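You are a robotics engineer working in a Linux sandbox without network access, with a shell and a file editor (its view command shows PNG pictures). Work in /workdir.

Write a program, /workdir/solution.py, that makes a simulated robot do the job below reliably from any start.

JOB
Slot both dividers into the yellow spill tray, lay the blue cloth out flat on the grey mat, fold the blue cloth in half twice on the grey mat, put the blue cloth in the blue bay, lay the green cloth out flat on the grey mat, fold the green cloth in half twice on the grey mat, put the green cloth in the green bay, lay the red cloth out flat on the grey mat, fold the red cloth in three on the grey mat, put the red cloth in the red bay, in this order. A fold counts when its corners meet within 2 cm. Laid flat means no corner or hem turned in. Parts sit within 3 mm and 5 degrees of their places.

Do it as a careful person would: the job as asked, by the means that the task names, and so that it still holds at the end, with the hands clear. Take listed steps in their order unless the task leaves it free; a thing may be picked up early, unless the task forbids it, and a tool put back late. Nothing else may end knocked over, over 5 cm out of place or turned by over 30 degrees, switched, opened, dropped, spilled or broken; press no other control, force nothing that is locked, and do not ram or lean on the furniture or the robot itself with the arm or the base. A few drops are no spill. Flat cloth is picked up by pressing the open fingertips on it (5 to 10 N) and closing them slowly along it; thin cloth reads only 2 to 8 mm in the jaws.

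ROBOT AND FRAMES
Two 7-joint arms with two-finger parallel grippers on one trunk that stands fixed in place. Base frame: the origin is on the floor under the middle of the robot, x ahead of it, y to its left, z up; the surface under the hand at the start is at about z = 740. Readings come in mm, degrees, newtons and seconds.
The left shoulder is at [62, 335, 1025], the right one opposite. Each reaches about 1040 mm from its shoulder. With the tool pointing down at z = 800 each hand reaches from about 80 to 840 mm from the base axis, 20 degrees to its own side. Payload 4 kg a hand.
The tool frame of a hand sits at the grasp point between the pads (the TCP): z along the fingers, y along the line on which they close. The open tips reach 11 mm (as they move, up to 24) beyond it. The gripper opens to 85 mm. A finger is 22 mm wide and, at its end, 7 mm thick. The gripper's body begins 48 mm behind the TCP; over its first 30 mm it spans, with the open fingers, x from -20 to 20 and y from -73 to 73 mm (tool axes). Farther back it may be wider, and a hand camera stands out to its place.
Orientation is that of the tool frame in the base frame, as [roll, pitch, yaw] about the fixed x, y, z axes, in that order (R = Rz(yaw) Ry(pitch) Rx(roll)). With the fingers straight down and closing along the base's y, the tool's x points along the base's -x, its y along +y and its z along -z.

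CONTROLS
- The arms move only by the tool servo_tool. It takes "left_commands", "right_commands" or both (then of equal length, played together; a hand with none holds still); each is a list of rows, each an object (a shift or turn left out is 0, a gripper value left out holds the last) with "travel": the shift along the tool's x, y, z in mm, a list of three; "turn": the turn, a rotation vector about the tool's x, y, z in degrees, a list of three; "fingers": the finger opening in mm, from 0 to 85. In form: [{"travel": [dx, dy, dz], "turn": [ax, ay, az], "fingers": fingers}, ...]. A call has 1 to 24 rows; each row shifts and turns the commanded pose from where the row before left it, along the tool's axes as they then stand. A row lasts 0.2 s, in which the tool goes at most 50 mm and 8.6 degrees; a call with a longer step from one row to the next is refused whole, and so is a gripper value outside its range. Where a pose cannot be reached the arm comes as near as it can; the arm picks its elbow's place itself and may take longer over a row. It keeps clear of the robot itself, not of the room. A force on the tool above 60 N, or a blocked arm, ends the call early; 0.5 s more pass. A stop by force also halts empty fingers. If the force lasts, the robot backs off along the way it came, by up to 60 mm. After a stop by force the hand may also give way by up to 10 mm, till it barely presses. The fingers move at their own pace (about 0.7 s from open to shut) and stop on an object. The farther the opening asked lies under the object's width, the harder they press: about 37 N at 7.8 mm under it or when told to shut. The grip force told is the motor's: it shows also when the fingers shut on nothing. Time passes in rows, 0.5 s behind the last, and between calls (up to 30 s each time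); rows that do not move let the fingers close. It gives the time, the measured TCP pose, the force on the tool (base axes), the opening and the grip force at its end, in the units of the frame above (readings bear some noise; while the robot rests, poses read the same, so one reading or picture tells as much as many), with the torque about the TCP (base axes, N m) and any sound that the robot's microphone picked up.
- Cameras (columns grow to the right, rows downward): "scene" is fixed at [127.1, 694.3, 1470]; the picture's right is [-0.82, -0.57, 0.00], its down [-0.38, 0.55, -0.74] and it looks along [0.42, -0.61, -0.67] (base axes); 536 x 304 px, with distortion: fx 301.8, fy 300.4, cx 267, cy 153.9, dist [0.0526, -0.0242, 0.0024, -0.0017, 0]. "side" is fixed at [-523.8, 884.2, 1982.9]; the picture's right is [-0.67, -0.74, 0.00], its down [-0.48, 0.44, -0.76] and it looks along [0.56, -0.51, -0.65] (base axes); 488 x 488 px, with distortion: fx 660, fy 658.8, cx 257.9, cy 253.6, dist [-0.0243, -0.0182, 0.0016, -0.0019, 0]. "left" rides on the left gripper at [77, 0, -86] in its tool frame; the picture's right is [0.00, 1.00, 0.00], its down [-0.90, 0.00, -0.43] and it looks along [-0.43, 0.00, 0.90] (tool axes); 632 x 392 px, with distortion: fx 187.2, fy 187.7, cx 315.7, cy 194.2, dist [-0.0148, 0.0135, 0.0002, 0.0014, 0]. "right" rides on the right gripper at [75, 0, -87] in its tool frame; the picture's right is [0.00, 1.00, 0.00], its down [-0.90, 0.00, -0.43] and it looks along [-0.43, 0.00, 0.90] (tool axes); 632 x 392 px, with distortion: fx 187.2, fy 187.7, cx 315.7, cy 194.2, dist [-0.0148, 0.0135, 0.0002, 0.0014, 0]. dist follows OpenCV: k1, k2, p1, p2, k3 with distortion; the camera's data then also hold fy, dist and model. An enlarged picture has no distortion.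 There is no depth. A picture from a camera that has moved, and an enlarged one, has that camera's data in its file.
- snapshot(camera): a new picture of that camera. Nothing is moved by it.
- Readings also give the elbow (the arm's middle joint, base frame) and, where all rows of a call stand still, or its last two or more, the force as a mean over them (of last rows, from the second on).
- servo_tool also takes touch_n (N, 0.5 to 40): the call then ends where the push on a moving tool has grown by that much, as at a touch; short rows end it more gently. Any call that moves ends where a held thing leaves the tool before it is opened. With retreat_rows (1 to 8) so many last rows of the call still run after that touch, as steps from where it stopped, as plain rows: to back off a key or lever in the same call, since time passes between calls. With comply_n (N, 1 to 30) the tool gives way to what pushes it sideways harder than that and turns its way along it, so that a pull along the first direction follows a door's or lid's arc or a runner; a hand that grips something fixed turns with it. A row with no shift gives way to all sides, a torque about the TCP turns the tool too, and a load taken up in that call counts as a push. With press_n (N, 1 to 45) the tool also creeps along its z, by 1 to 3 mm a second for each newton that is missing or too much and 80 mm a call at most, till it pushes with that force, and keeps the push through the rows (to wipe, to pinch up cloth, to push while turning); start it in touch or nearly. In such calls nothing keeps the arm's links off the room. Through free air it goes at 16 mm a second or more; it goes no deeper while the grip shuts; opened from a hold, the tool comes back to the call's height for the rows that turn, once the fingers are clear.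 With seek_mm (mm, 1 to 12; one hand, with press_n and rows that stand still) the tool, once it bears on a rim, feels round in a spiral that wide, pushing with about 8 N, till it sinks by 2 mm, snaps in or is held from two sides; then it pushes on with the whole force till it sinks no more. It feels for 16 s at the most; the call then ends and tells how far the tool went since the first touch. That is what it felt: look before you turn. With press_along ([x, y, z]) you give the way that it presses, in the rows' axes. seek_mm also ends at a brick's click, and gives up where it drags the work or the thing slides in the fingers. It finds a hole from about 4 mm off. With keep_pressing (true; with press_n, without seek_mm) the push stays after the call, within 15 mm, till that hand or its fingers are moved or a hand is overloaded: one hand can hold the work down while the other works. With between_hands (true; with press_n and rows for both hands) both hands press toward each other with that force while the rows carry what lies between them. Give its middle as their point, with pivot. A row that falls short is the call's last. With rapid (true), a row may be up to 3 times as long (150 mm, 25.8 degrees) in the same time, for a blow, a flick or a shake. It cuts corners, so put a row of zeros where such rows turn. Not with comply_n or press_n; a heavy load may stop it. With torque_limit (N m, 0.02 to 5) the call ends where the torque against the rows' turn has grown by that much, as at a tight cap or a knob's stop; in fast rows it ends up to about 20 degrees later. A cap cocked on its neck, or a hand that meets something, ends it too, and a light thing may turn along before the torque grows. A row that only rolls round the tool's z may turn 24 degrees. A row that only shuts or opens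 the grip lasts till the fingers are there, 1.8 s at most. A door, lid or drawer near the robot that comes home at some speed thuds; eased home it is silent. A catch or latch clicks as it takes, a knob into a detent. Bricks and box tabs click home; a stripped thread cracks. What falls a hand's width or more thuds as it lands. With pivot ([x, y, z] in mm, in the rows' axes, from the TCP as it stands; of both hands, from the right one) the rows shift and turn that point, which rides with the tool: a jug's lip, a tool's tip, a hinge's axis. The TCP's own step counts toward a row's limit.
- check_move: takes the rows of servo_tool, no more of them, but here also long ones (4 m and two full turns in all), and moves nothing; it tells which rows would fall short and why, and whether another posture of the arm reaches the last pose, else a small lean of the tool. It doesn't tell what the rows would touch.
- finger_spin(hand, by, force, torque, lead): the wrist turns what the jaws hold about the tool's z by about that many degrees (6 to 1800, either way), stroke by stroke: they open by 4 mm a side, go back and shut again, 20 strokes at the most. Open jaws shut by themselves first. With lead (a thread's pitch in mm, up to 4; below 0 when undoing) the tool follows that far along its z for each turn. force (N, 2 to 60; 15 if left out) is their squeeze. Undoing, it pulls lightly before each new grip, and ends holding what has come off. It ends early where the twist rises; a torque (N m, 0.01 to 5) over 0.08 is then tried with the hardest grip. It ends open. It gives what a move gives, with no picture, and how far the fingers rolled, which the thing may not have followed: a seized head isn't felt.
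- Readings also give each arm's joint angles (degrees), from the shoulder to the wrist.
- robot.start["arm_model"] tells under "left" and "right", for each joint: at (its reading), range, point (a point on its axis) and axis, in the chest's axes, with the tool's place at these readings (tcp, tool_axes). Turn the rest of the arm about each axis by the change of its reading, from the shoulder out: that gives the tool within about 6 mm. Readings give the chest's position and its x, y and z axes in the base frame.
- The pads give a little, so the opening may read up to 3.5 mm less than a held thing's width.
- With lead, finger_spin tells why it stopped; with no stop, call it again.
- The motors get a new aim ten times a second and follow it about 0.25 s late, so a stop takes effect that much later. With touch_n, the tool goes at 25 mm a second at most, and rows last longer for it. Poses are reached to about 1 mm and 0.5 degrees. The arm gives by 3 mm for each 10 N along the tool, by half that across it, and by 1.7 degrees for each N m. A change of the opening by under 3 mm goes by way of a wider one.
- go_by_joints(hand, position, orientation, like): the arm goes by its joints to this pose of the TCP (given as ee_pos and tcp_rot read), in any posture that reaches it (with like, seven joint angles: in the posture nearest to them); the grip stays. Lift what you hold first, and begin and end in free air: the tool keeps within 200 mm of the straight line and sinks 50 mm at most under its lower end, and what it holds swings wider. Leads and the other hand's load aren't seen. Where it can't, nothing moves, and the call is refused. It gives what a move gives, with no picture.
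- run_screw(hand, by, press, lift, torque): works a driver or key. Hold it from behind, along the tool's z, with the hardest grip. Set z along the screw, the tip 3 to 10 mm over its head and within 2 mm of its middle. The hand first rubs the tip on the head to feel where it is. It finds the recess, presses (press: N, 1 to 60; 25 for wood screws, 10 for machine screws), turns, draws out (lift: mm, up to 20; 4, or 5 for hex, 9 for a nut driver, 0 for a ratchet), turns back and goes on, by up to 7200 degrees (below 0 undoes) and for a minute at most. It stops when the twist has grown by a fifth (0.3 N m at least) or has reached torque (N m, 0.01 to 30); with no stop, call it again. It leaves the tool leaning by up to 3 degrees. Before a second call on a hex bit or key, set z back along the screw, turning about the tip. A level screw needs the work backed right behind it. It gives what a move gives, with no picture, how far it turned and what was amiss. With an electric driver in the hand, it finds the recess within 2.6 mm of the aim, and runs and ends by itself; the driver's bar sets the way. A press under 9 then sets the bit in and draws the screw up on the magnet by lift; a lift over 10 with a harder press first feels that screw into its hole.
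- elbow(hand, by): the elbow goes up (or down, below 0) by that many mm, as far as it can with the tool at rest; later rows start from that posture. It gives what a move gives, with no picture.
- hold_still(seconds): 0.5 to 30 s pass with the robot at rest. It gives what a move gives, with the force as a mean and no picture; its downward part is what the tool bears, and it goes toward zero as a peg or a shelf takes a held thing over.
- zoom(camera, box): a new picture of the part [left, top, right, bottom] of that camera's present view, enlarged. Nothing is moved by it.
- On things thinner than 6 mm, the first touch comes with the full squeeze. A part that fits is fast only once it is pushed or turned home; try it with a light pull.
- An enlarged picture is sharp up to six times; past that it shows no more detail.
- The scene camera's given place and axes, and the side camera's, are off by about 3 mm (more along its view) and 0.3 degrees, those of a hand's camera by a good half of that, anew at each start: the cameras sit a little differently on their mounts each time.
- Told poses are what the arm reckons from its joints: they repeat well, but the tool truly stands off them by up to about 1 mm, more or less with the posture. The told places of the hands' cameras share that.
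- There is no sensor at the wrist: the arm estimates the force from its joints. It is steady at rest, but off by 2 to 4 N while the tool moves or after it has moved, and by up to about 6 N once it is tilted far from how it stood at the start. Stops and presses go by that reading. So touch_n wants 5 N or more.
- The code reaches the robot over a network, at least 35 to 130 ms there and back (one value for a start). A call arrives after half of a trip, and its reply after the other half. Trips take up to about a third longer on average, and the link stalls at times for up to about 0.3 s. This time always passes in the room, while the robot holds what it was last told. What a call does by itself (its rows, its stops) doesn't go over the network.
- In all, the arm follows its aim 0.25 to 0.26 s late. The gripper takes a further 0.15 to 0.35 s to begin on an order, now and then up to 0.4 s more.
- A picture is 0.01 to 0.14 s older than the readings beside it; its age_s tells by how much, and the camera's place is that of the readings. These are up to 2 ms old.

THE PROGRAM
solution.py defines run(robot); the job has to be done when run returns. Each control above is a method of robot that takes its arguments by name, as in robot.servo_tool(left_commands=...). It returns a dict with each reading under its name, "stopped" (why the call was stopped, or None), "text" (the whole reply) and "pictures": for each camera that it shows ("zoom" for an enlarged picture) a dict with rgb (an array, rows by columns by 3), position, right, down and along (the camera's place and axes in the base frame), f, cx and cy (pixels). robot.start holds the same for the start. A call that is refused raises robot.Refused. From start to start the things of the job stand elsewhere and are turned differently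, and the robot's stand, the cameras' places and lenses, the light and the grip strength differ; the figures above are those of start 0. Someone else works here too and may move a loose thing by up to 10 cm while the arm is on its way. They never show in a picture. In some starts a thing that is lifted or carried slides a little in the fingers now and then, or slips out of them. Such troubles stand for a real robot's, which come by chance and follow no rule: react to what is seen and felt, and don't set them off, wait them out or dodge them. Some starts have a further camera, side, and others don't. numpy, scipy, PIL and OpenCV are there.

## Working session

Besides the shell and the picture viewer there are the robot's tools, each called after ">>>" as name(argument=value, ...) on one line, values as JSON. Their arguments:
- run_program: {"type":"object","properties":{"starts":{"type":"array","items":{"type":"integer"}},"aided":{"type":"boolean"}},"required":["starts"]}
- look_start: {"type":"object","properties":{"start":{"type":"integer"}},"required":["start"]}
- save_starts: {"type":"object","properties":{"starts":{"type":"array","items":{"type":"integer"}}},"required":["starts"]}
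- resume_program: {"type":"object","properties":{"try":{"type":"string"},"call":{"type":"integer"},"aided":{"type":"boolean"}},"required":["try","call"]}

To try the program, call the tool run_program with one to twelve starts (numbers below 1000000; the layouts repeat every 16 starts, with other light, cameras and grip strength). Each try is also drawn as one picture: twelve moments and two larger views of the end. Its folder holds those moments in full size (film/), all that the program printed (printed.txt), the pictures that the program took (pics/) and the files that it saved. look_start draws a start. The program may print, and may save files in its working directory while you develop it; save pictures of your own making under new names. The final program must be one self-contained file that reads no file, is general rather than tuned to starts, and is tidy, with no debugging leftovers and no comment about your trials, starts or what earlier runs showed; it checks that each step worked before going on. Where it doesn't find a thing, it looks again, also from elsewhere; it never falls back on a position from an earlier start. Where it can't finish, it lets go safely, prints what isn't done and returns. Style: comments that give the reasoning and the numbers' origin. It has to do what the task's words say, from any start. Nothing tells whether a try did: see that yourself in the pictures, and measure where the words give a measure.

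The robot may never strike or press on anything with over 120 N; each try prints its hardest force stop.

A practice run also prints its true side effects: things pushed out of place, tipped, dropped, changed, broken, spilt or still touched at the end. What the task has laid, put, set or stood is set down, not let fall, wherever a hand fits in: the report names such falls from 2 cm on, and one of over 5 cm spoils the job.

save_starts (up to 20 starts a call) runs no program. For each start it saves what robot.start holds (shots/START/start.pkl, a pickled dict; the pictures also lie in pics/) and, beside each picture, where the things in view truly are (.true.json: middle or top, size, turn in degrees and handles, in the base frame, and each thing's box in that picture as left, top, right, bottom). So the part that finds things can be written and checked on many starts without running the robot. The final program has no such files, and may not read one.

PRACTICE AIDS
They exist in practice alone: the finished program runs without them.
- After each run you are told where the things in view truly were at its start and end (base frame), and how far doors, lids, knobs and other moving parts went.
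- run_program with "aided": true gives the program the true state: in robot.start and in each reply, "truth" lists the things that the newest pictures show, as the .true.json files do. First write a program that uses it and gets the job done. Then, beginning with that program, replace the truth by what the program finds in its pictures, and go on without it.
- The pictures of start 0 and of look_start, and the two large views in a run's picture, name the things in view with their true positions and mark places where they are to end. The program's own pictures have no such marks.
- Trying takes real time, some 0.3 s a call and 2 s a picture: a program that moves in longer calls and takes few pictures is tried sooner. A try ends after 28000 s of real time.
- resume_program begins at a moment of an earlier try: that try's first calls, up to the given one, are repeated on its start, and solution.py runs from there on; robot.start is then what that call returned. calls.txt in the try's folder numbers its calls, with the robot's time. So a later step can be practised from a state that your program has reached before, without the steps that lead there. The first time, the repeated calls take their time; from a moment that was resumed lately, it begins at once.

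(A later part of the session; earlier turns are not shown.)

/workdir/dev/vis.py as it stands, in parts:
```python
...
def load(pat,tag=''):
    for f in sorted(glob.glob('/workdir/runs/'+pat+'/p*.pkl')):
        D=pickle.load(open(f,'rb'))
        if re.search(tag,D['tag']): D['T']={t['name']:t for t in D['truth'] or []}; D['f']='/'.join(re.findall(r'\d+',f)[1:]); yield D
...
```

View /tmp/m.png

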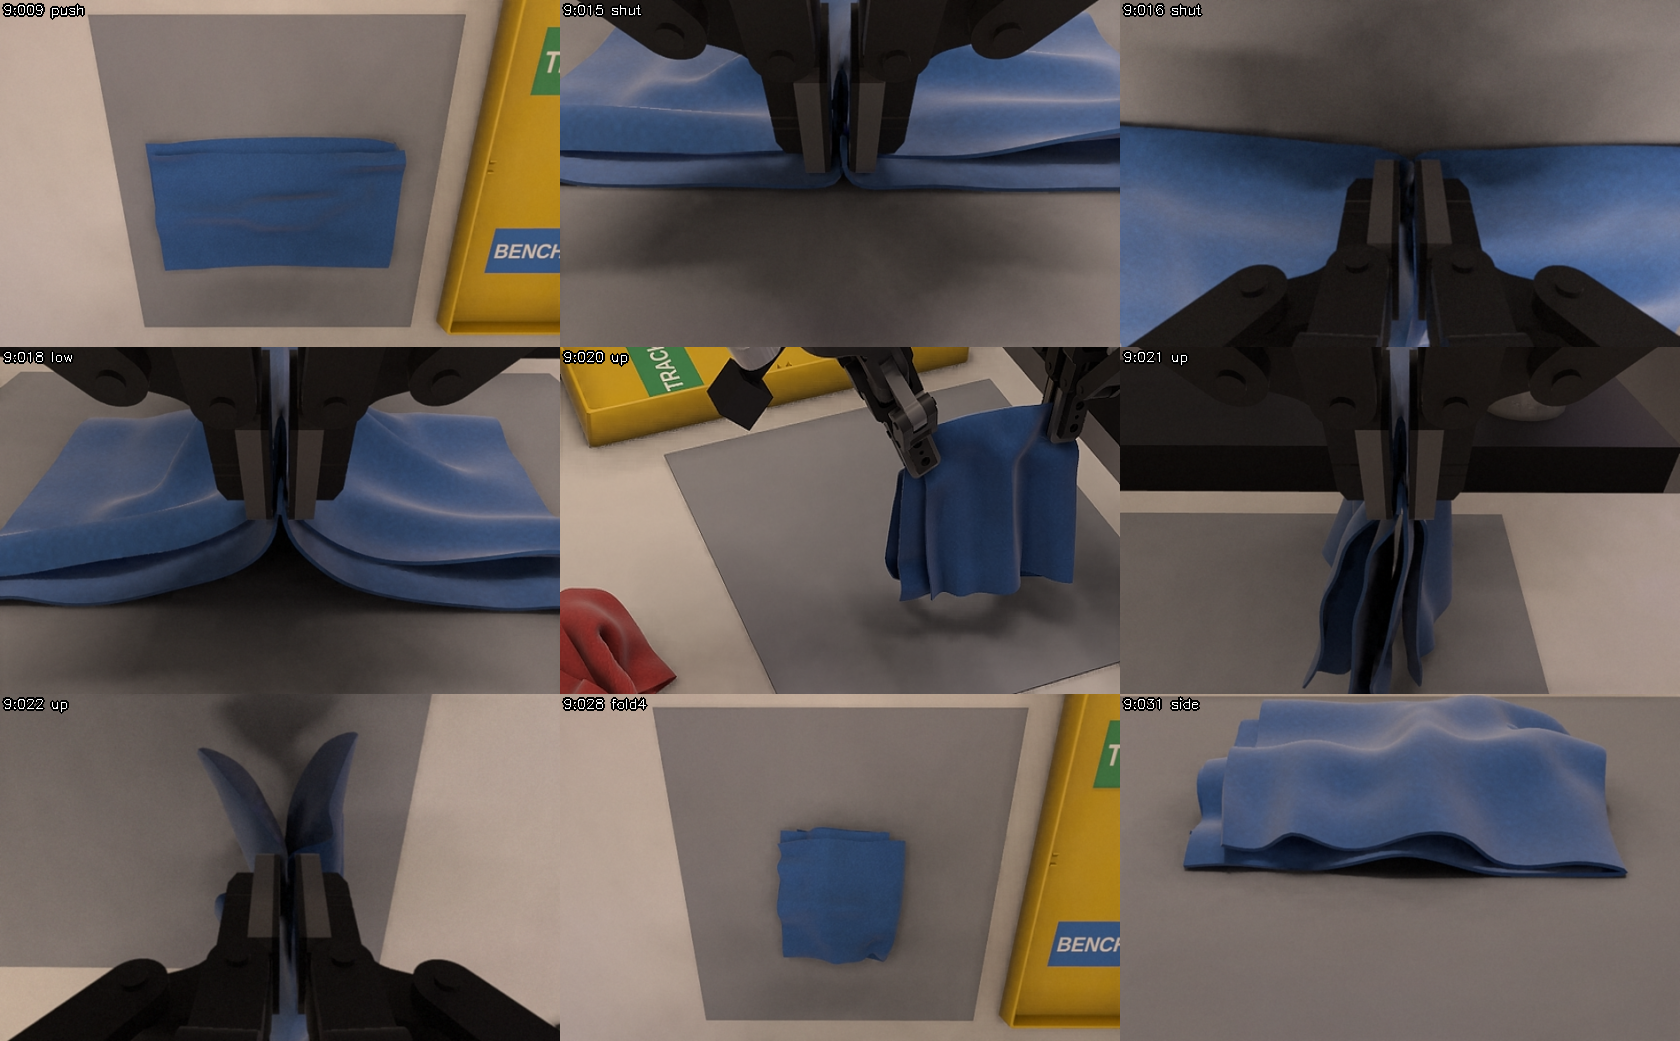

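```bash
cd /workdir; python3 dev/ops.py runs/034_* | cut -c1-150
```

```text
== 034_start0 ['250.8']  begin blue  > 0.36;
   lay232 R8L2 2.9,8.8@2,3:22,23 s217 r2.0,1.6 > 0.97 z 1 9 9 5 | 247 257 252 258 m 2 2 2 4;
   lay225W R2L2 2.0,2.3@1,0:17,23 r0.0,1.6 > 0.94 z 15 3 7 1 | 239 262 246 248 m 13 4 2 1;
   lay231W R2L2 2.3,2.3@2,3:18,21 r1.6,1.6 > 0.95 z 1 2 10 13 | 251 246 255 257 m 6 2 3 4;
   lay224W L8R2 2.3,2.3@0,3:20,16 r1.6,2.0 > 0.98 z 10 1 7 8 | 253 256 253 256 m 5 3 8 4;
   lay221W L8R2 2.3,2.9@2,3:17,18 r2.0,2.3 > 0.96 z 1 4 11 10 | 257 243 257 251 m 3 5 15 2;
   lay227W L2R2 2.9,2.3@1,0:19,18 r2.3,1.6 > 0.97 z 10 15 6 4 | 258 255 246 257 m 19 2 6 1 !TROUBLE time;
== 034_start1 ['262.0']  begin green  > 0.27;
   lay145 NOPLAN >;
   lay232 NOPLAN >;
   single L0 3.2@3:16 > 0.39;
   lay327 L0R0 3.2,2.6@0,3:15,36 s292 > 0.46;
   lay211 L2R2 1.9,2.6@1,2:7,37 s218 r1.6,2.6 > 0.87 | 229 255 230 256 m 9 12 1 4;
   lay216W L2R2 2.9,3.2@1,2:23,15 r1.9,2.6 > 0.87 | 255 217 256 234 m 3 9 3 4;
   lay216 L2R2 2.6,2.9@0,3:20,22 s217 r1.6,1.6 > 0.97 z 12 4 2 18 | 258 248 257 249 m 7 3 0 1;
   lay227W L2R2 8.0,2.6@1,2:14,22 r1.9,0.0 > 0.88 | 239 253 222 258 m 5 15 0 1;
   lay225 L2R2 2.6,2.6@0,3:19,24 s224 r1.6,1.6 > 0.96 z 12 9 3 13 | 258 248 259 245 m 11 2 3 1 !TROUBLE time;
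== 034_start10 ['256.5']  begin green  > 0.27;
   single L0 2.3@3:19 > 0.67;
   lay198 L8R2 2.3,2.3@1,0:24,22 s225 r0.0,1.6 > 0.92 z 12 26 1 1 | 242 240 238 262 m 6 13 1 12;
   lay233W R2L2 2.1,2.1@3,2:17,18 r1.6,1.6 > 0.98 z 1 1 11 21 | 255 242 260 259 m 2 4 3 3;
   lay228W L2R2 2.3,2.3@1,2:20,16 r1.6,1.6 > 0.95 z 11 13 13 1 | 258 252 252 251 m 2 9 2 4;
   lay228W L2R2 2.3,2.1@0,3:16,14 r1.6,1.6 > 0.98 z 10 1 2 1 | 257 252 257 255 m 5 3 11 1;
   lay224W R2L2 2.3,2.1@0,1:21,19 r1.6,1.6 > 0.98 z 9 9 7 11 | 255 257 259 256 m 0 4 1 11;
   lay225W L2R2 2.1,2.3@2,1:20,15 r0.0,1.6 > 0.89 | 260 222 250 250 m 14 5 1 13 !TROUBLE time;
== 034_start11 ['222.8']  begin red  > 0.25;
   lay232 L2R2 3.3,2.3@3,1:23,18 s330 r2.6,0.0 > 0.5;
   lay173 R2L2 2.6,4.3@0,3:21,32 s179 r1.7,3.6 > 0.68;
   lay245 R2L2 2.3,2.0@0,1:21,25 s252 r1.7,1.7 > 0.93 z 12 4 1 1 | 249 306 257 265 m 11 8 8 4;
   lay225W R2L2 2.3,2.0@1,2:20,20 r2.0,1.7 > 0.99 z 1 8 13 10 | 255 295 256 298 m 2 4 6 3;
   fold2 L3R3 2.6,30.4 r1.3,0.0 > 0.73 z 1 8 20 10 d 101 237 250 255 | e 272 258 !TROUBLE red cloth is not folded;
== 034_start2 ['256.7']  begin red  > 0.25;
   lay232 L2R2 2.4,2.8@3,1:22,18 s273 r2.4,1.5 > 0.47;
   lay356 L0R0 7.1,2.8@3,1:22,53 s300 > 0.29;
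   lay356 R0L0 2.8,3.2@1,3:59,16 s283 > 0.34;
   lay232 R8L2 2.4,2.8@2,0:21,20 s335 r0.0,3.2 > 0.44 !left hand out of reach, approached as fa;
   lay356 R0L0 1.5,2.8@2,0:17,6 s348 > 0.5;
   lay243 L2R2 2.8,3.2@3,2:19,25 s243 r2.8,2.4 > 0.86 | 298 218 281 238 m 6 5 5 13 !TROUBLE time;
== 034_start3 ['265.4']  begin blue  > 0.43;
   lay232 R8L2 2.1,2.9@2,3:23,24 s220 r0.0,2.1 > 0.86 | 247 219 257 224 m 3 7 5 2;
   lay227W R2L2 2.5,2.9@1,0:19,22 r1.5,2.1 > 0.95 z 1 9 1 12 | 256 249 258 238 m 1 3 3 8;
   lay226W L2R2 3.2,2.9@0,1:21,14 r0.0,1.5 > 0.88 | 215 241 243 262 m 3 1 8 13;
   lay226W L2R2 2.1,5.1@3,2:18,20 r2.1,1.5 > 1.0 z 1 2 10 9 | 258 257 251 259 m 4 1 6 7;
   lay227W L2R8 2.5,2.5@1,2:18,21 r2.1,1.5 > 0.87 | 229 254 218 255 m 8 4 1 4;
   lay208 L2R2 2.5,2.9@0,3:19,23 s209 r8.7,1.5 > 0.95 z 10 1 7 13 | 248 255 241 254 m 4 5 5 14 !TROUBLE time;
== 034_start4 ['242.1']  begin green  > 0.25;
   single L0 miss@3:19 > 0.26;
   single L0 miss@3:20 > 0.27;
   single L0 2.9@3:61 > 0.35;
   lay327 R0L0 2.9,2.3@3,0:60,16 s260 > 0.47;
   lay133 R16L8 3.1,2.3@3,2:23,21 s194 r0.0,0.0 > 0.72;
   lay226W L2R2 3.1,2.3@2,1:21,17 r1.6,1.6 > 0.99 z 3 1 7 2 | 257 258 254 250 m 5 12 2 4;
   lay224W L2R2 3.1,9.1@2,3:20,20 r1.6,1.6 > 0.95 z 3 12 19 11 | 256 246 243 260 m 6 3 4 6;
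   lay230W L24R8 2.9,1.6@1,0:14,16 r0.0,0.0 > 0.95 z 5 1 6 1 | 247 256 239 259 m 5 4 10 2 !TROUBLE time;
== 034_start5 ['250.7']  begin red  > 0.26;
   lay232 NOPLAN >;
   single L16 1.5@1:19 > 0.48;
   lay194 L2R8 3.6,6.0@2,3:13,36 s199 r2.4,1.5 > 0.51;
   lay224W R8L16 2.8,2.4@2,1:7,13 r0.0,0.0 > 0.52;
   lay220W R8L16 3.2,2.4@0,3:21,20 r2.4,0.0 > 0.47;
   lay211 R2L2 4.3,3.6@2,1:13,20 s217 r2.4,2.8 > 0.5;
   lay203 L8R2 2.0,2.8@0,3:15,27 s203 r1.5,2.8 > 0.49 !TROUBLE time;
== 034_start6 ['254.8']  begin blue  > 0.41;
   lay327 R24L0 4.8,2.9@2,0:41,29 s241 > 0.43;
   lay186 R2L2 1.9,3.2@1,0:21,31 s185 r1.6,2.9 > 0.43 !right hand out of reach, approached as f;
   lay327 R0L0 3.2,1.9@2,0:22,12 s311 > 0.46;
   lay179 L2R8 2.4,3.2@1,2:15,28 s188 r2.4,2.4 > 0.85;
   lay216 L2R2 2.4,2.9@0,1:23,21 s220 r1.6,2.4 > 0.96 z 12 1 12 14 | 252 249 254 255 m 2 5 6 7;
   fold2 R3L9 3.2,2.9 r1.6,2.4 > 0.5 z 9 8 6 6 d 9 19 244 246 | e 263 129 !right hand out of reach, approached as f !right hand out of reach, approach
== 034_start7 ['248.5']  begin green  > 0.27;
   lay232 NOPLAN >;
   single L0 miss@3:17 > 0.27;
   lay232 NOPLAN >;
   single L0 miss@3:18 > 0.28;
   single L0 miss@3:17 > 0.29;
   single L8 2.9@0:12 > 0.51;
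   lay206 R2L2 2.9,2.4@0,3:9,63 s214 r8.4,1.9 > 0.76;
   lay219W L2R2 2.4,2.4@2,1:20,21 r0.0,1.7 > 0.94 z 19 9 6 14 | 236 244 259 257 m 12 4 4 6;
   lay229W L2R16 2.4,1.2@2,3:17,9 r1.7,0.0 > 0.45;
   lay327 L0R0 2.9,2.4@2,0:14,51 s276 > 0.35;
   lay327 R0L0 2.9,2.9@0,2:32,20 s275 > 0.38 !TROUBLE time;
== 034_start8 ['234.9']  begin red  > 0.25;
   lay232 R16L2 2.8,2.8@1,3:21,20 s302 r0.0,1.6 > 0.38;
   lay232 R2L2 2.4,8.8@1,0:15,21 s264 r2.0,1.6 > 0.87 | 304 220 289 229 m 1 11 0 25;
   lay237 R2L2 2.4,2.8@2,3:21,19 s246 r1.6,2.0 > 0.88 | 296 230 301 223 m 10 1 3 2;
   lay271W R2L2 2.4,2.4@1,0:11,10 r2.4,2.4 > 0.87 | 222 298 226 300 m 4 1 12 1;
   lay273W L2R2 3.6,3.2@0,1:16,19 r2.4,1.6 > 0.86 | 298 205 295 229 m 11 2 0 5 !TROUBLE time;
== 034_start9 ['240.2']  begin blue  > 0.41;
   lay232 R8L8 2.4,8.8@2,3:21,22 s229 r0.0,2.1 > 0.89 | 249 226 256 232 m 2 4 4 1;
   lay226W R2L2 2.4,2.1@1,0:19,23 r1.8,0.0 > 0.95 z 1 11 2 1 | 247 258 262 240 m 10 1 4 8;
   lay227W L2R2 2.4,2.8@1,2:18,18 r1.8,2.4 > 0.98 z 5 7 6 17 | 250 253 257 254 m 4 0 7 4;
   fold1 R0L0 2.8,2.1 > 0.5 z 1 16 18 1 d 6 12 242 246 | e 263 131;
   fold4 R16L3 4.5,3.5 r2.4,2.8 > 0.26 z 1 8 10 25 d 18 3d 26 | e 131 131;
   stow R3 3.8 > 0.25 z 4 13 14 28 d 23 3d 32 | e 130 130;
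```

```bash
cd /workdir; cat dev/show.py dev/looks.py; python3 - <<'EOF'
import glob,pickle,numpy as np
L=[]
for f in sorted(glob.glob('/workdir/runs/034_*/p*.pkl')):
    d=pickle.load(open(f,'rb'))
    if not d['tag'].startswith('lay') : continue
    t=[t for t in d['truth'] or [] if 'cloth' in t['name'] and t['lies_open']>0.93]
    if t: L.append(f)
open('/tmp/L','w').write(' '.join(L)); print(len(L))
EOF
HALF=155 python3 dev/show.py 6 320 $(cat /tmp/L)
```

```text
import sys,pickle,glob,os; sys.path.insert(0,'/workdir/dev')
from a_core import *
# usage: show.py cols size files...   (map view: far = up, left = left)
cols,size=int(sys.argv[1]),int(sys.argv[2]); ims=[]
for f in sys.argv[3:]:
    D=pickle.load(open(f,'rb')); p=D['pic']
    if os.environ.get('RAW'):
        im=p['rgb'][...,::-1].copy()
        if p['down'][2]>.7: im=im[::-1,::-1].copy()
        im=cv2.resize(im,(size,size*392//632),interpolation=cv2.INTER_AREA)
    else:
        H,W=p['rgb'].shape[:2]
        ray=p['along']+p['right']*(W/2-p['cx'])/p['f']+p['down']*(H/2-p['cy'])/p['f']
        t=(741-p['position'][2])/ray[2]; c=p['position']+t*ray; half=float(os.environ.get('HALF',0)) or abs(t)*H/p['f']/2*1.05
        pl=Plan(p,c[:2]-half,c[:2]+half,742,2*half/size)
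        im=np.ascontiguousarray((pl.rgb*pl.seen[...,None])[:size,:size].transpose(1,0,2)[::-1,::-1,::-1])
        for t in D.get('truth') or []:
            if 'own_corners' in t:
                for k,X in enumerate(np.array(t['own_corners'],float)):
                    X=p['position']+(X-p['position'])*(742-p['position'][2])/(X[2]-p['position'][2])
                    u=pl.to_px(X); q=(int(size-1-u[1]),int(size-1-u[0]))
                    cv2.circle(im,q,6,(0,255,255),1); cv2.putText(im,str(k),(q[0]+6,q[1]-6),0,.45,(0,255,255),1)
    s=f.split('/')[-2].split('_')[-1][5:]+':'+f.split('/')[-1][1:-4]+' '+str(D.get('tag',''))
    cv2.putText(im,s,(3,14),0,0.45,(0,0,0),3);cv2.putText(im,s,(3,14),0,0.45,(255,255,255),1)
    ims.append(im)
H=max(i.shape[0] for i in ims);W=max(i.shape[1] for i in ims)
m=np.zeros(((len(ims)+cols-1)//cols*H,cols*W,3),np.uint8)
for k,i in enumerate(ims): m[k//cols*H:k//cols*H+i.shape[0],k%cols*W:k%cols*W+i.shape[1]]=i
cv2.imwrite('/tmp/m.png',m)
"""cache of all cloth look pictures with truth"""
import sys,re,glob,pickle,os
src=''.join(open('/workdir/dev/'+f).read() for f in ('a_core.py','b_cloth_see.py'))
exec(src)
def looks(pats):
    for d in sorted(sum((glob.glob('/workdir/runs/'+p) for p in pats),[])):
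        try: t=open(d+'/log.txt').read()
        except: continue
        c='blue'
        for blk in t.split(' OP ')[1:]:
            name=blk.split('\n')[0]
            if name.startswith('begin'): c=name.split()[1]
            if 'STATE' not in blk or name.startswith(('fold','stow')): continue
            z=re.findall(r'#(\d+) zoom left',blk.split('STATE')[0])
            if not z: continue
            f=d+'/p%03d.pkl'%int(z[-1]); D=pickle.load(open(f,'rb'))
            T={x['name']:x for x in D['truth'] or []}
            if c+' cloth' not in T: continue
            yield f,name,c,D['pic'],T
def mat_of(f):
    n=int(re.findall(r'start(\d+)',f)[-1])%16
    import json
    for g in glob.glob('/workdir/shots/%d/pics/*.true.json'%n):
        for t in json.load(open(g))['things']:
            if 'mat' in t['name']: return np.array(t.get('top') or t.get('middle'))[:2]
def shape_of(f,c,pic,T):
    K=np.array(T[c+' cloth']['own_corners'],float)
    return find_cloth(pic,c,vec(K[:,:2].mean(0),742),mat_of(f)),K
23
```

View /tmp/m.png

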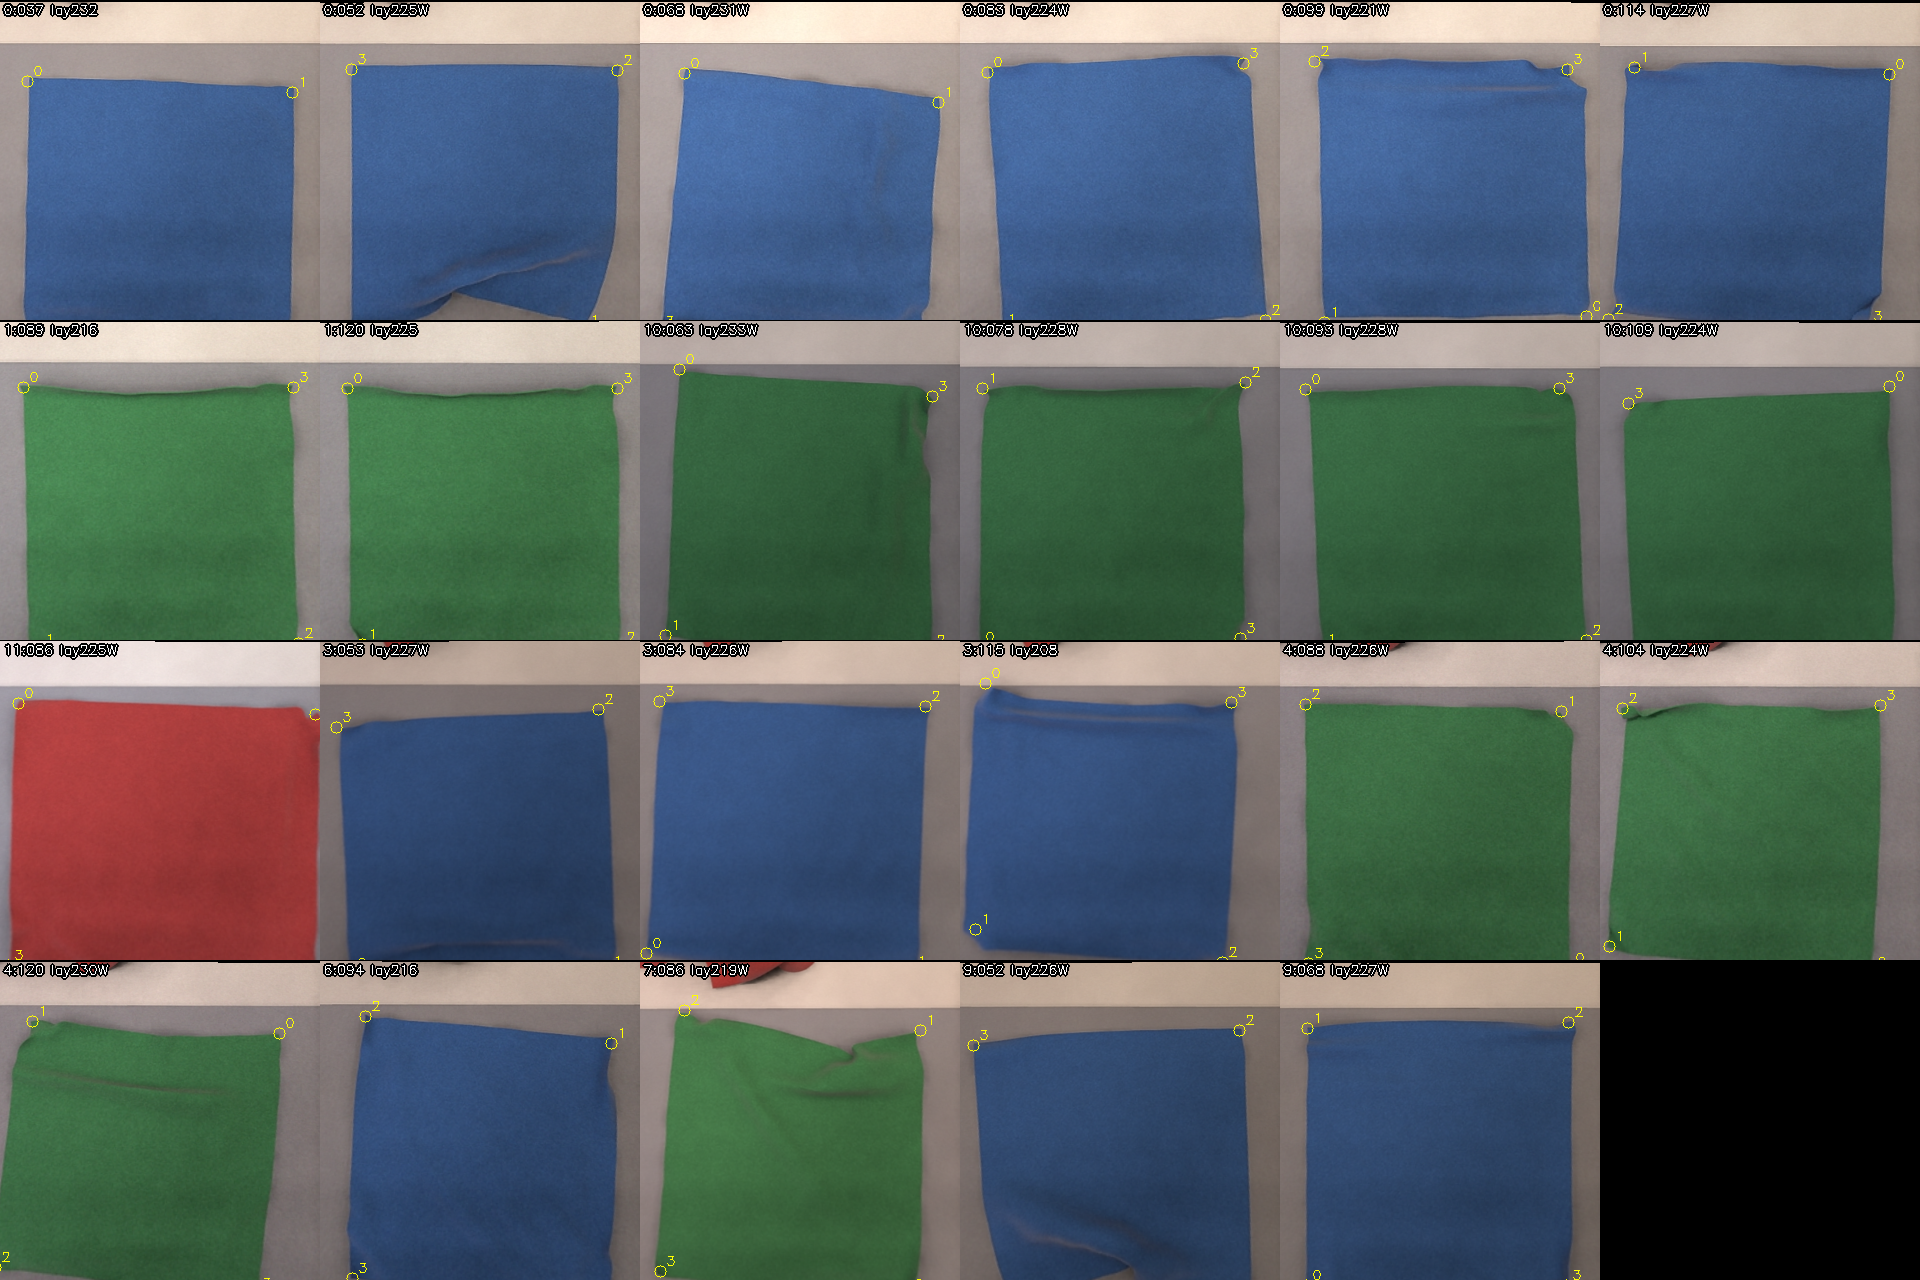

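```bash
cd /workdir; python3 dev/ops.py runs/032_* | grep -E "==|> (0.9|1.0|0.8)|smooth" | cut -c1-130 | head -90; grep -n "def spread" -A16 dev/old4_d_cloth.py; grep -n "def smooth" -A26 dev/old4_d_cloth.py
```

```text
== 032_start0 ['616.1']  begin blue  > 0.36;
   lay217W R2L2 > 0.99 z 3 12 7 1 | 259 260 249 251 m 4 5 3 0;
== 032_start1 ['617.5']  begin blue  > 0.48;
   lay154 L16R2 > 0.89 | 256 240 244 240 m 3 50 2 7;
   lay214W R2L8 > 0.94 z 1 3 4 1 | 238 246 253 256 m 11 1 7 3;
   lay226W L2R2 > 0.98 z 1 1 9 14 | 249 257 261 252 m 2 4 7 6;
   smooth2 L0 > 0.98 z 1 1 9 14 | 249 257 261 252 m 2 3 7 5;
   lay201 L16R2 > 0.96 z 13 6 13 1 | 251 252 256 252 m 5 12 4 2;
   smooth1 R0 > !TROUBLE blue cloth is not to be seen;
== 032_start11 ['508.4']  begin blue  > 0.31;
== 032_start2 ['325.7']  begin blue  > 0.26;
   lay156 L2R2 > 0.98 z 2 9 1 1 | 255 247 258 255 m 3 5 3 3;
== 032_start20 ['796.8']  begin blue  > 0.38;
   lay130 L2R8 > 0.8;
   lay221W L2R24 > 0.97 z 6 1 2 1 | 255 255 249 252 m 3 7 3 4;
   smooth1 R0 > 0.97 z 6 1 2 1 | 255 256 250 252 m 3 7 3 4;
   lay215W L2R24 > 0.95 z 8 11 1 14 | 245 247 249 253 m 2 2 2 14;
   lay214W L24R16 > 0.92 z 7 1 1 1 | 253 239 238 252 m 5 9 2 8;
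   lay222W L16R8 > 0.97 z 7 14 11 12 | 256 255 244 257 m 9 1 8 1;
   smooth2 L0 > 0.95 z 6 11 11 10 | 247 255 243 255 m 4 2 6 6;
   lay223W L24R8 > 0.95 z 13 1 1 1 | 256 253 236 258 m 5 18 3 7;
   lay227W L16R8 > 0.97 z 3 8 12 17 | 253 255 252 255 m 10 2 9 0;
   smooth2 L0 > 0.98 z 2 11 12 14 | 254 254 251 256 m 6 1 3 0;
== 032_start24 ['983.4']  begin blue  > 0.46;
   lay220 L2R2 > 0.88 | 246 235 225 249 m 4 11 4 2;
   lay219W R2L8 > 0.97 z 12 4 1 4 | 250 257 255 252 m 9 2 3 6;
   smooth2 L0 > 0.97 z 12 2 1 4 | 248 257 256 252 m 6 2 3 5;
   lay210W L2R2 > 0.96 z 4 7 15 3 | 255 248 255 249 m 4 6 6 0;
   smooth2 R0 > 0.96 z 1 7 15 3 | 256 249 253 248 m 4 7 4 0;
   lay147 L2R2 > 0.84;
   lay223W R2L2 > 0.98 z 1 13 4 1 | 248 253 258 256 m 2 4 10 3;
   smooth1 R0 > 0.98 z 3 13 4 1 | 248 254 259 255 m 2 4 6 3;
== 032_start28 ['770.0']  begin blue  > 0.46;
   lay225W R2L2 > 0.98 z 3 1 15 5 | 258 256 250 254 m 0 4 0 6;
   smooth1 L0 > 0.99 z 3 1 15 5 | 258 257 250 253 m 0 4 1 3;
   lay213 L8R2 > 0.97 z 1 1 1 1 | 256 252 256 248 m 8 13 3 3;
   smooth2 R0 > 0.97 z 1 1 1 1 | 249 260 257 248 m 3 15 5 3;
   lay226W R2L2 > 0.93 z 11 12 8 14 | 234 253 256 255 m 9 7 7 13;
   lay222W L2R2 > 0.91 z 1 14 8 1 | 265 244 232 258 m 14 6 27 11;
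   lay231W L2R2 > 0.97 z 10 18 13 15 | 257 262 250 248 m 7 6 10 5;
   smooth4 L0 > 0.89 | 232 262 263 222 m 15 11 10 8;
== 032_start30 ['860.3']  begin blue  > 0.35;
   lay222W L2R2 > 0.99 z 12 1 1 2 | 256 251 258 258 m 1 4 5 6;
   smooth1 L0 > 0.99 z 11 1 1 2 | 257 251 257 257 m 2 4 5 5;
   lay130 R2L24 > 0.91 z 1 12 2 3 | 253 145 273 61 m 3 2 0 1;
   lay224W R2L2 > 0.96 z 12 1 1 1 | 250 257 252 247 m 7 2 6 0;
   smooth2 R0 > 0.96 z 12 1 1 1 | 250 255 252 247 m 7 2 5 0;
   lay215W R2L8 > 0.91 z 3 1 7 15 | 235 247 238 262 m 8 1 2 10;
   lay233W L2R2 > 0.95 z 8 15 1 30 | 252 251 252 262 m 0 10 0 4;
   smooth1 R0 > 0.95 z 8 15 1 30 | 253 248 253 263 m 1 10 1 4;
== 032_start4 ['1084.8']  begin blue  > 0.38;
   lay211 L2R2 > 0.91 z 10 14 1 1 | 256 223 241 261 m 10 5 1 5;
   lay230W L2R24 > 0.92 z 7 15 1 2 | 250 248 231 255 m 14 5 1 1;
   lay224W L2R24 > 0.88 | 249 249 210 253 m 16 5 1 4;
   lay220W L24R16 > 0.88 | 232 256 224 251 m 9 3 9 7;
   lay217W L16R8 > 0.97 z 13 16 1 3 | 252 252 257 249 m 5 4 5 3;
   lay137 L8R8 > 0.86 | 265 260 191 258 m 3 14 18 5;
   lay225W L16R8 > 0.96 z 1 1 14 12 | 248 258 255 253 m 9 4 8 3;
   smooth2 L0 > 0.98 z 1 1 14 6 | 252 257 254 254 m 5 5 6 3;
   lay223W L16R8 > 0.99 z 14 13 1 3 | 255 251 256 257 m 7 4 1 4;
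   smooth1 L16 > 0.99 z 14 13 1 1 | 254 251 256 257 m 8 4 1 4;
   lay188 L2R2 > 0.88 | 239 244 261 229 m 11 6 7 2;
   lay230W L2R24 > 0.88 | 238 245 262 228 m 11 6 7 2;
   lay216W R8L2 > 0.95 z 1 16 1 12 | 257 253 236 259 m 8 13 0 5;
   lay227W L16R8 > 0.98 z 11 1 13 3 | 254 255 254 255 m 3 5 13 6;
   smooth3 L0 > 0.96 z 12 1 11 3 | 255 257 247 255 m 4 4 13 3;
== 032_start5 ['1338.7']  begin blue  > 0.46;
   lay220W R2L2 > 0.91 z 1 15 10 1 | 255 232 257 228 m 3 2 2 2;
   lay226W R2L2 > 0.91 z 2 1 4 1 | 257 232 254 233 m 3 3 1 3;
   lay224W R2L2 > 0.98 z 10 13 12 12 | 255 252 258 256 m 4 0 2 13;
   smooth1 L0 > 0.98 z 10 14 12 12 | 256 252 256 256 m 5 0 1 8;
   lay225W L2R2 > 0.89 | 237 232 258 244 m 16 5 4 8;
   lay227W R2L2 > 0.95 z 11 8 12 15 | 253 246 250 253 m 3 7 1 4;
   smooth1 R0 > 0.95 z 11 9 12 15 | 252 247 251 253 m 2 5 2 4;
   lay201 R2L2 > 0.96 z 5 20 12 1 | 251 257 244 254 m 5 2 9 3;
   smooth1 L0 > 0.96 z 5 6 12 1 | 251 257 245 254 m 5 1 2 2;
   lay224W L2R2 > 0.97 z 6 9 1 15 | 258 240 258 257 m 0 4 3 4;
   lay226W L2R2 > 0.97 z 4 6 14 1 | 257 251 256 248 m 3 5 3 0;
   lay128 L24R2 > 0.83;
   lay219 L2R2 > 0.98 z 5 1 1 20 | 253 255 259 255 m 6 1 7 4;
   smooth2 L0 > 0.96 z 5 1 1 11 | 249 250 252 256 m 5 1 2 4;
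   lay219W R2L2 > 0.96 z 7 13 13 2 | 253 252 256 251 m 5 1 8 5;
   smooth2 R0 > 0.77;
   lay213 L2R2 > 0.95 z 6 1 1 13 | 247 254 257 255 m 10 4 9 7;
   smooth3 L0 > 0.59;
== 032_start7 ['646.5']  begin blue  > 0.4;
   lay161 R24L24 > 0.89 | 259 250 242 239 m 54 8 3 3;
   lay211W L2R8 > 0.98 z 1 11 12 12 | 250 252 256 255 m 4 0 5 2;
== 032_start9 ['395.9']  begin blue  > 0.41;
   lay221W L2R32 > 0.98 z 6 1 14 5 | 255 254 255 256 m 0 7 1 2;
149:    def spread(self, rots, points, aheads, layers):
150-        """Turn out the hem that lies ahead of each point: one finger pins the cloth there while
151-        the jaws open, and the other one goes forward, low over the cloth."""
152-        rig, ways = self.rig, {}
153-        for h, rot in rots.items():
154-            level = unit(vec(-normal(aheads[h]), 0) * (rot[:2, 2] @ -normal(aheads[h])) + rot[2, 2] * UP)
155-            closing = vec(aheads[h], 0) * np.sign(rot[:2, 1] @ aheads[h])
156-            rot = tipped(P['spread_tilt'], heading(aheads[h])) @ np.column_stack([np.cross(closing, level), closing, level])
157-            ways[h] = [tip_pose(points[h], self.z + 2 * layers + z, rot) for z in (30, 1)]
158-        rig.move({h: way[0] for h, way in ways.items()})
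159-        rig.set_fingers(ways, 0)
160-        rig.move({h: way[1] for h, way in ways.items()}, step=25)
161-        self.work_jaws(ways, dict.fromkeys(ways, 0), 52, {h: 26 * aheads[h] for h in ways}, 5.)
162-        rig.move({h: (rig.pos(h) + 70 * UP, None) for h in ways})
163-
164-    def let_go(self, jobs, ahead, layers):
165-        """Let the held hem fall forward and spread it, since it keeps the crease of the pinch."""
267:    def smooth(self, spots):
268-        """Spread each of the (corner, outward) with the hand that is nearer."""
269-        for corner, out in spots:
270-            grip = pleat(corner - 50 * out, out)
271-            plan = self.plan([(abs(self.rig.chain[h].shoulder[1] - corner[1]) / 20, {h: (grip, [(corner - 24 * out, 5, 0)])}, h) for h in HANDS])
272-            if plan:
273-                hand = plan[1]
274-                pos, rot = plan[0][hand][1][0]
275-                if self.room.approach({hand: (pos + 35 * UP, rot)}, {hand: 0}):
276-                    self.spread({hand: rot}, {hand: grip.point}, {hand: out}, 1)
277-
278-    def lay_flat(self):
279-        smoothed, dragged = False, False
280-        for _ in range(12):
281-            shape = self.look()
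282-            sides, corners = self.flaws(shape)
283-            if sides < 18 and self.on_mat(shape) and shape.area > 0.92 * self.size.prod():
284-                if sides < 15 and corners.max() < (10 if smoothed else 6):
285-                    return shape
286-                if not smoothed:
287-                    self.smooth([(q, unit(q - shape.centre)) for q, m in zip(shape.quad, corners) if m > 5])
288-                    smoothed = True
289-                    continue
290-            smoothed = False
291-            if dragged:
292-                # What hung lowest is a corner of the cloth's own, and what was held is bunched up.
293-                for corner in shape.corners:
```

```bash
cd /workdir; for s in 1 4 7 10; do grep -n -E "zoom left|PINCH|OP single" runs/034_start$s/log.txt | head -9 | tail -6 | cut -c1-80; done; grep -A12 "OP single" runs/034_start7/log.txt | sed 's/q=\[[^]]*\]//g' | grep -v " K " | head -12 | cut -c1-150; F=""; for s in 1 4 7 10; do n=$(grep "zoom left begin" runs/034_start$s/log.txt | tail -1 | grep -o '#[0-9]*' | tr -d '#'); F="$F runs/034_start$s/p$(printf %03d $n).pkl"; done; HALF=120 python3 dev/show.py 4 440 $F
```

```text
34:  62 OP single
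44:  85 PINCH [3.2] [16] [3]
54: 127 #29 zoom left single
67: 175 PINCH [3.2, 2.6] [15, 36] [0, 3]
83: 224 #40 zoom left lay327
96: 248 PINCH [1.9, 2.6] [7, 37] [1, 2]
30:  62 OP single
44:  88 PINCH miss [19] [3]
47:  91 #28 zoom left single
50:  92 OP single
64: 118 PINCH miss [20] [3]
67: 121 #36 zoom left single
33:  66 OP single
47:  89 PINCH miss [17] [3]
50:  93 #29 zoom left single
55:  94 OP single
69: 118 PINCH miss [18] [3]
72: 122 #37 zoom left single
30:  61 OP single
40:  81 PINCH [2.3] [19] [3]
52: 122 #30 zoom left single
65: 145 PINCH [2.3, 2.3] [24, 22] [1, 0]
96: 218 #47 zoom left lay198
111: 243 PINCH [2.1, 2.1] [17, 18] [3, 2]
  66 OP single
  66 PLAN [('left', 0)] [0]
  68 #22 t=50.6  L p=[685.9 443.8 836. ] F=[-0.6  0.1  0.3] gap=42.5  R p=[ 419.9 -318.6  959.6] F=[2. 0. 2.] gap=85.2  
  70 #23 t=51.7  L p=[685.6 441.6 766. ] F=[ 0.3 -0.4  1.7] gap=42.5  
  76 #24 t=53.9 {'press_n': 7.0} L p=[686.7 442.  764.8] F=[-0.6 -0.4  6.9] gap=42.7  
  82 #25 t=55.4 {'press_n': 7.0} L p=[687.9 440.6 766.6] F=[ 1.3 -1.4  7.5] gap=0.0  
  87 #26 t=57.0  L p=[687.9 440.7 766.6] F=[-0.2  0.2  3. ] gap=30.0  
  89 #27 t=57.9  L p=[685.8 441.8 831.9] F=[-0.3 -0.1  0.4] gap=30.0  
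--
  94 OP single
  94 PLAN [('left', 0)] [0]
  97 #30 t=63.3  L p=[684.1 444.5 836.6] F=[-0.2 -0.1  0.5] gap=42.0  R p=[ 419.2 -319.1  960.5] F=[1.4 0.6 2.9] gap=85.2  
```

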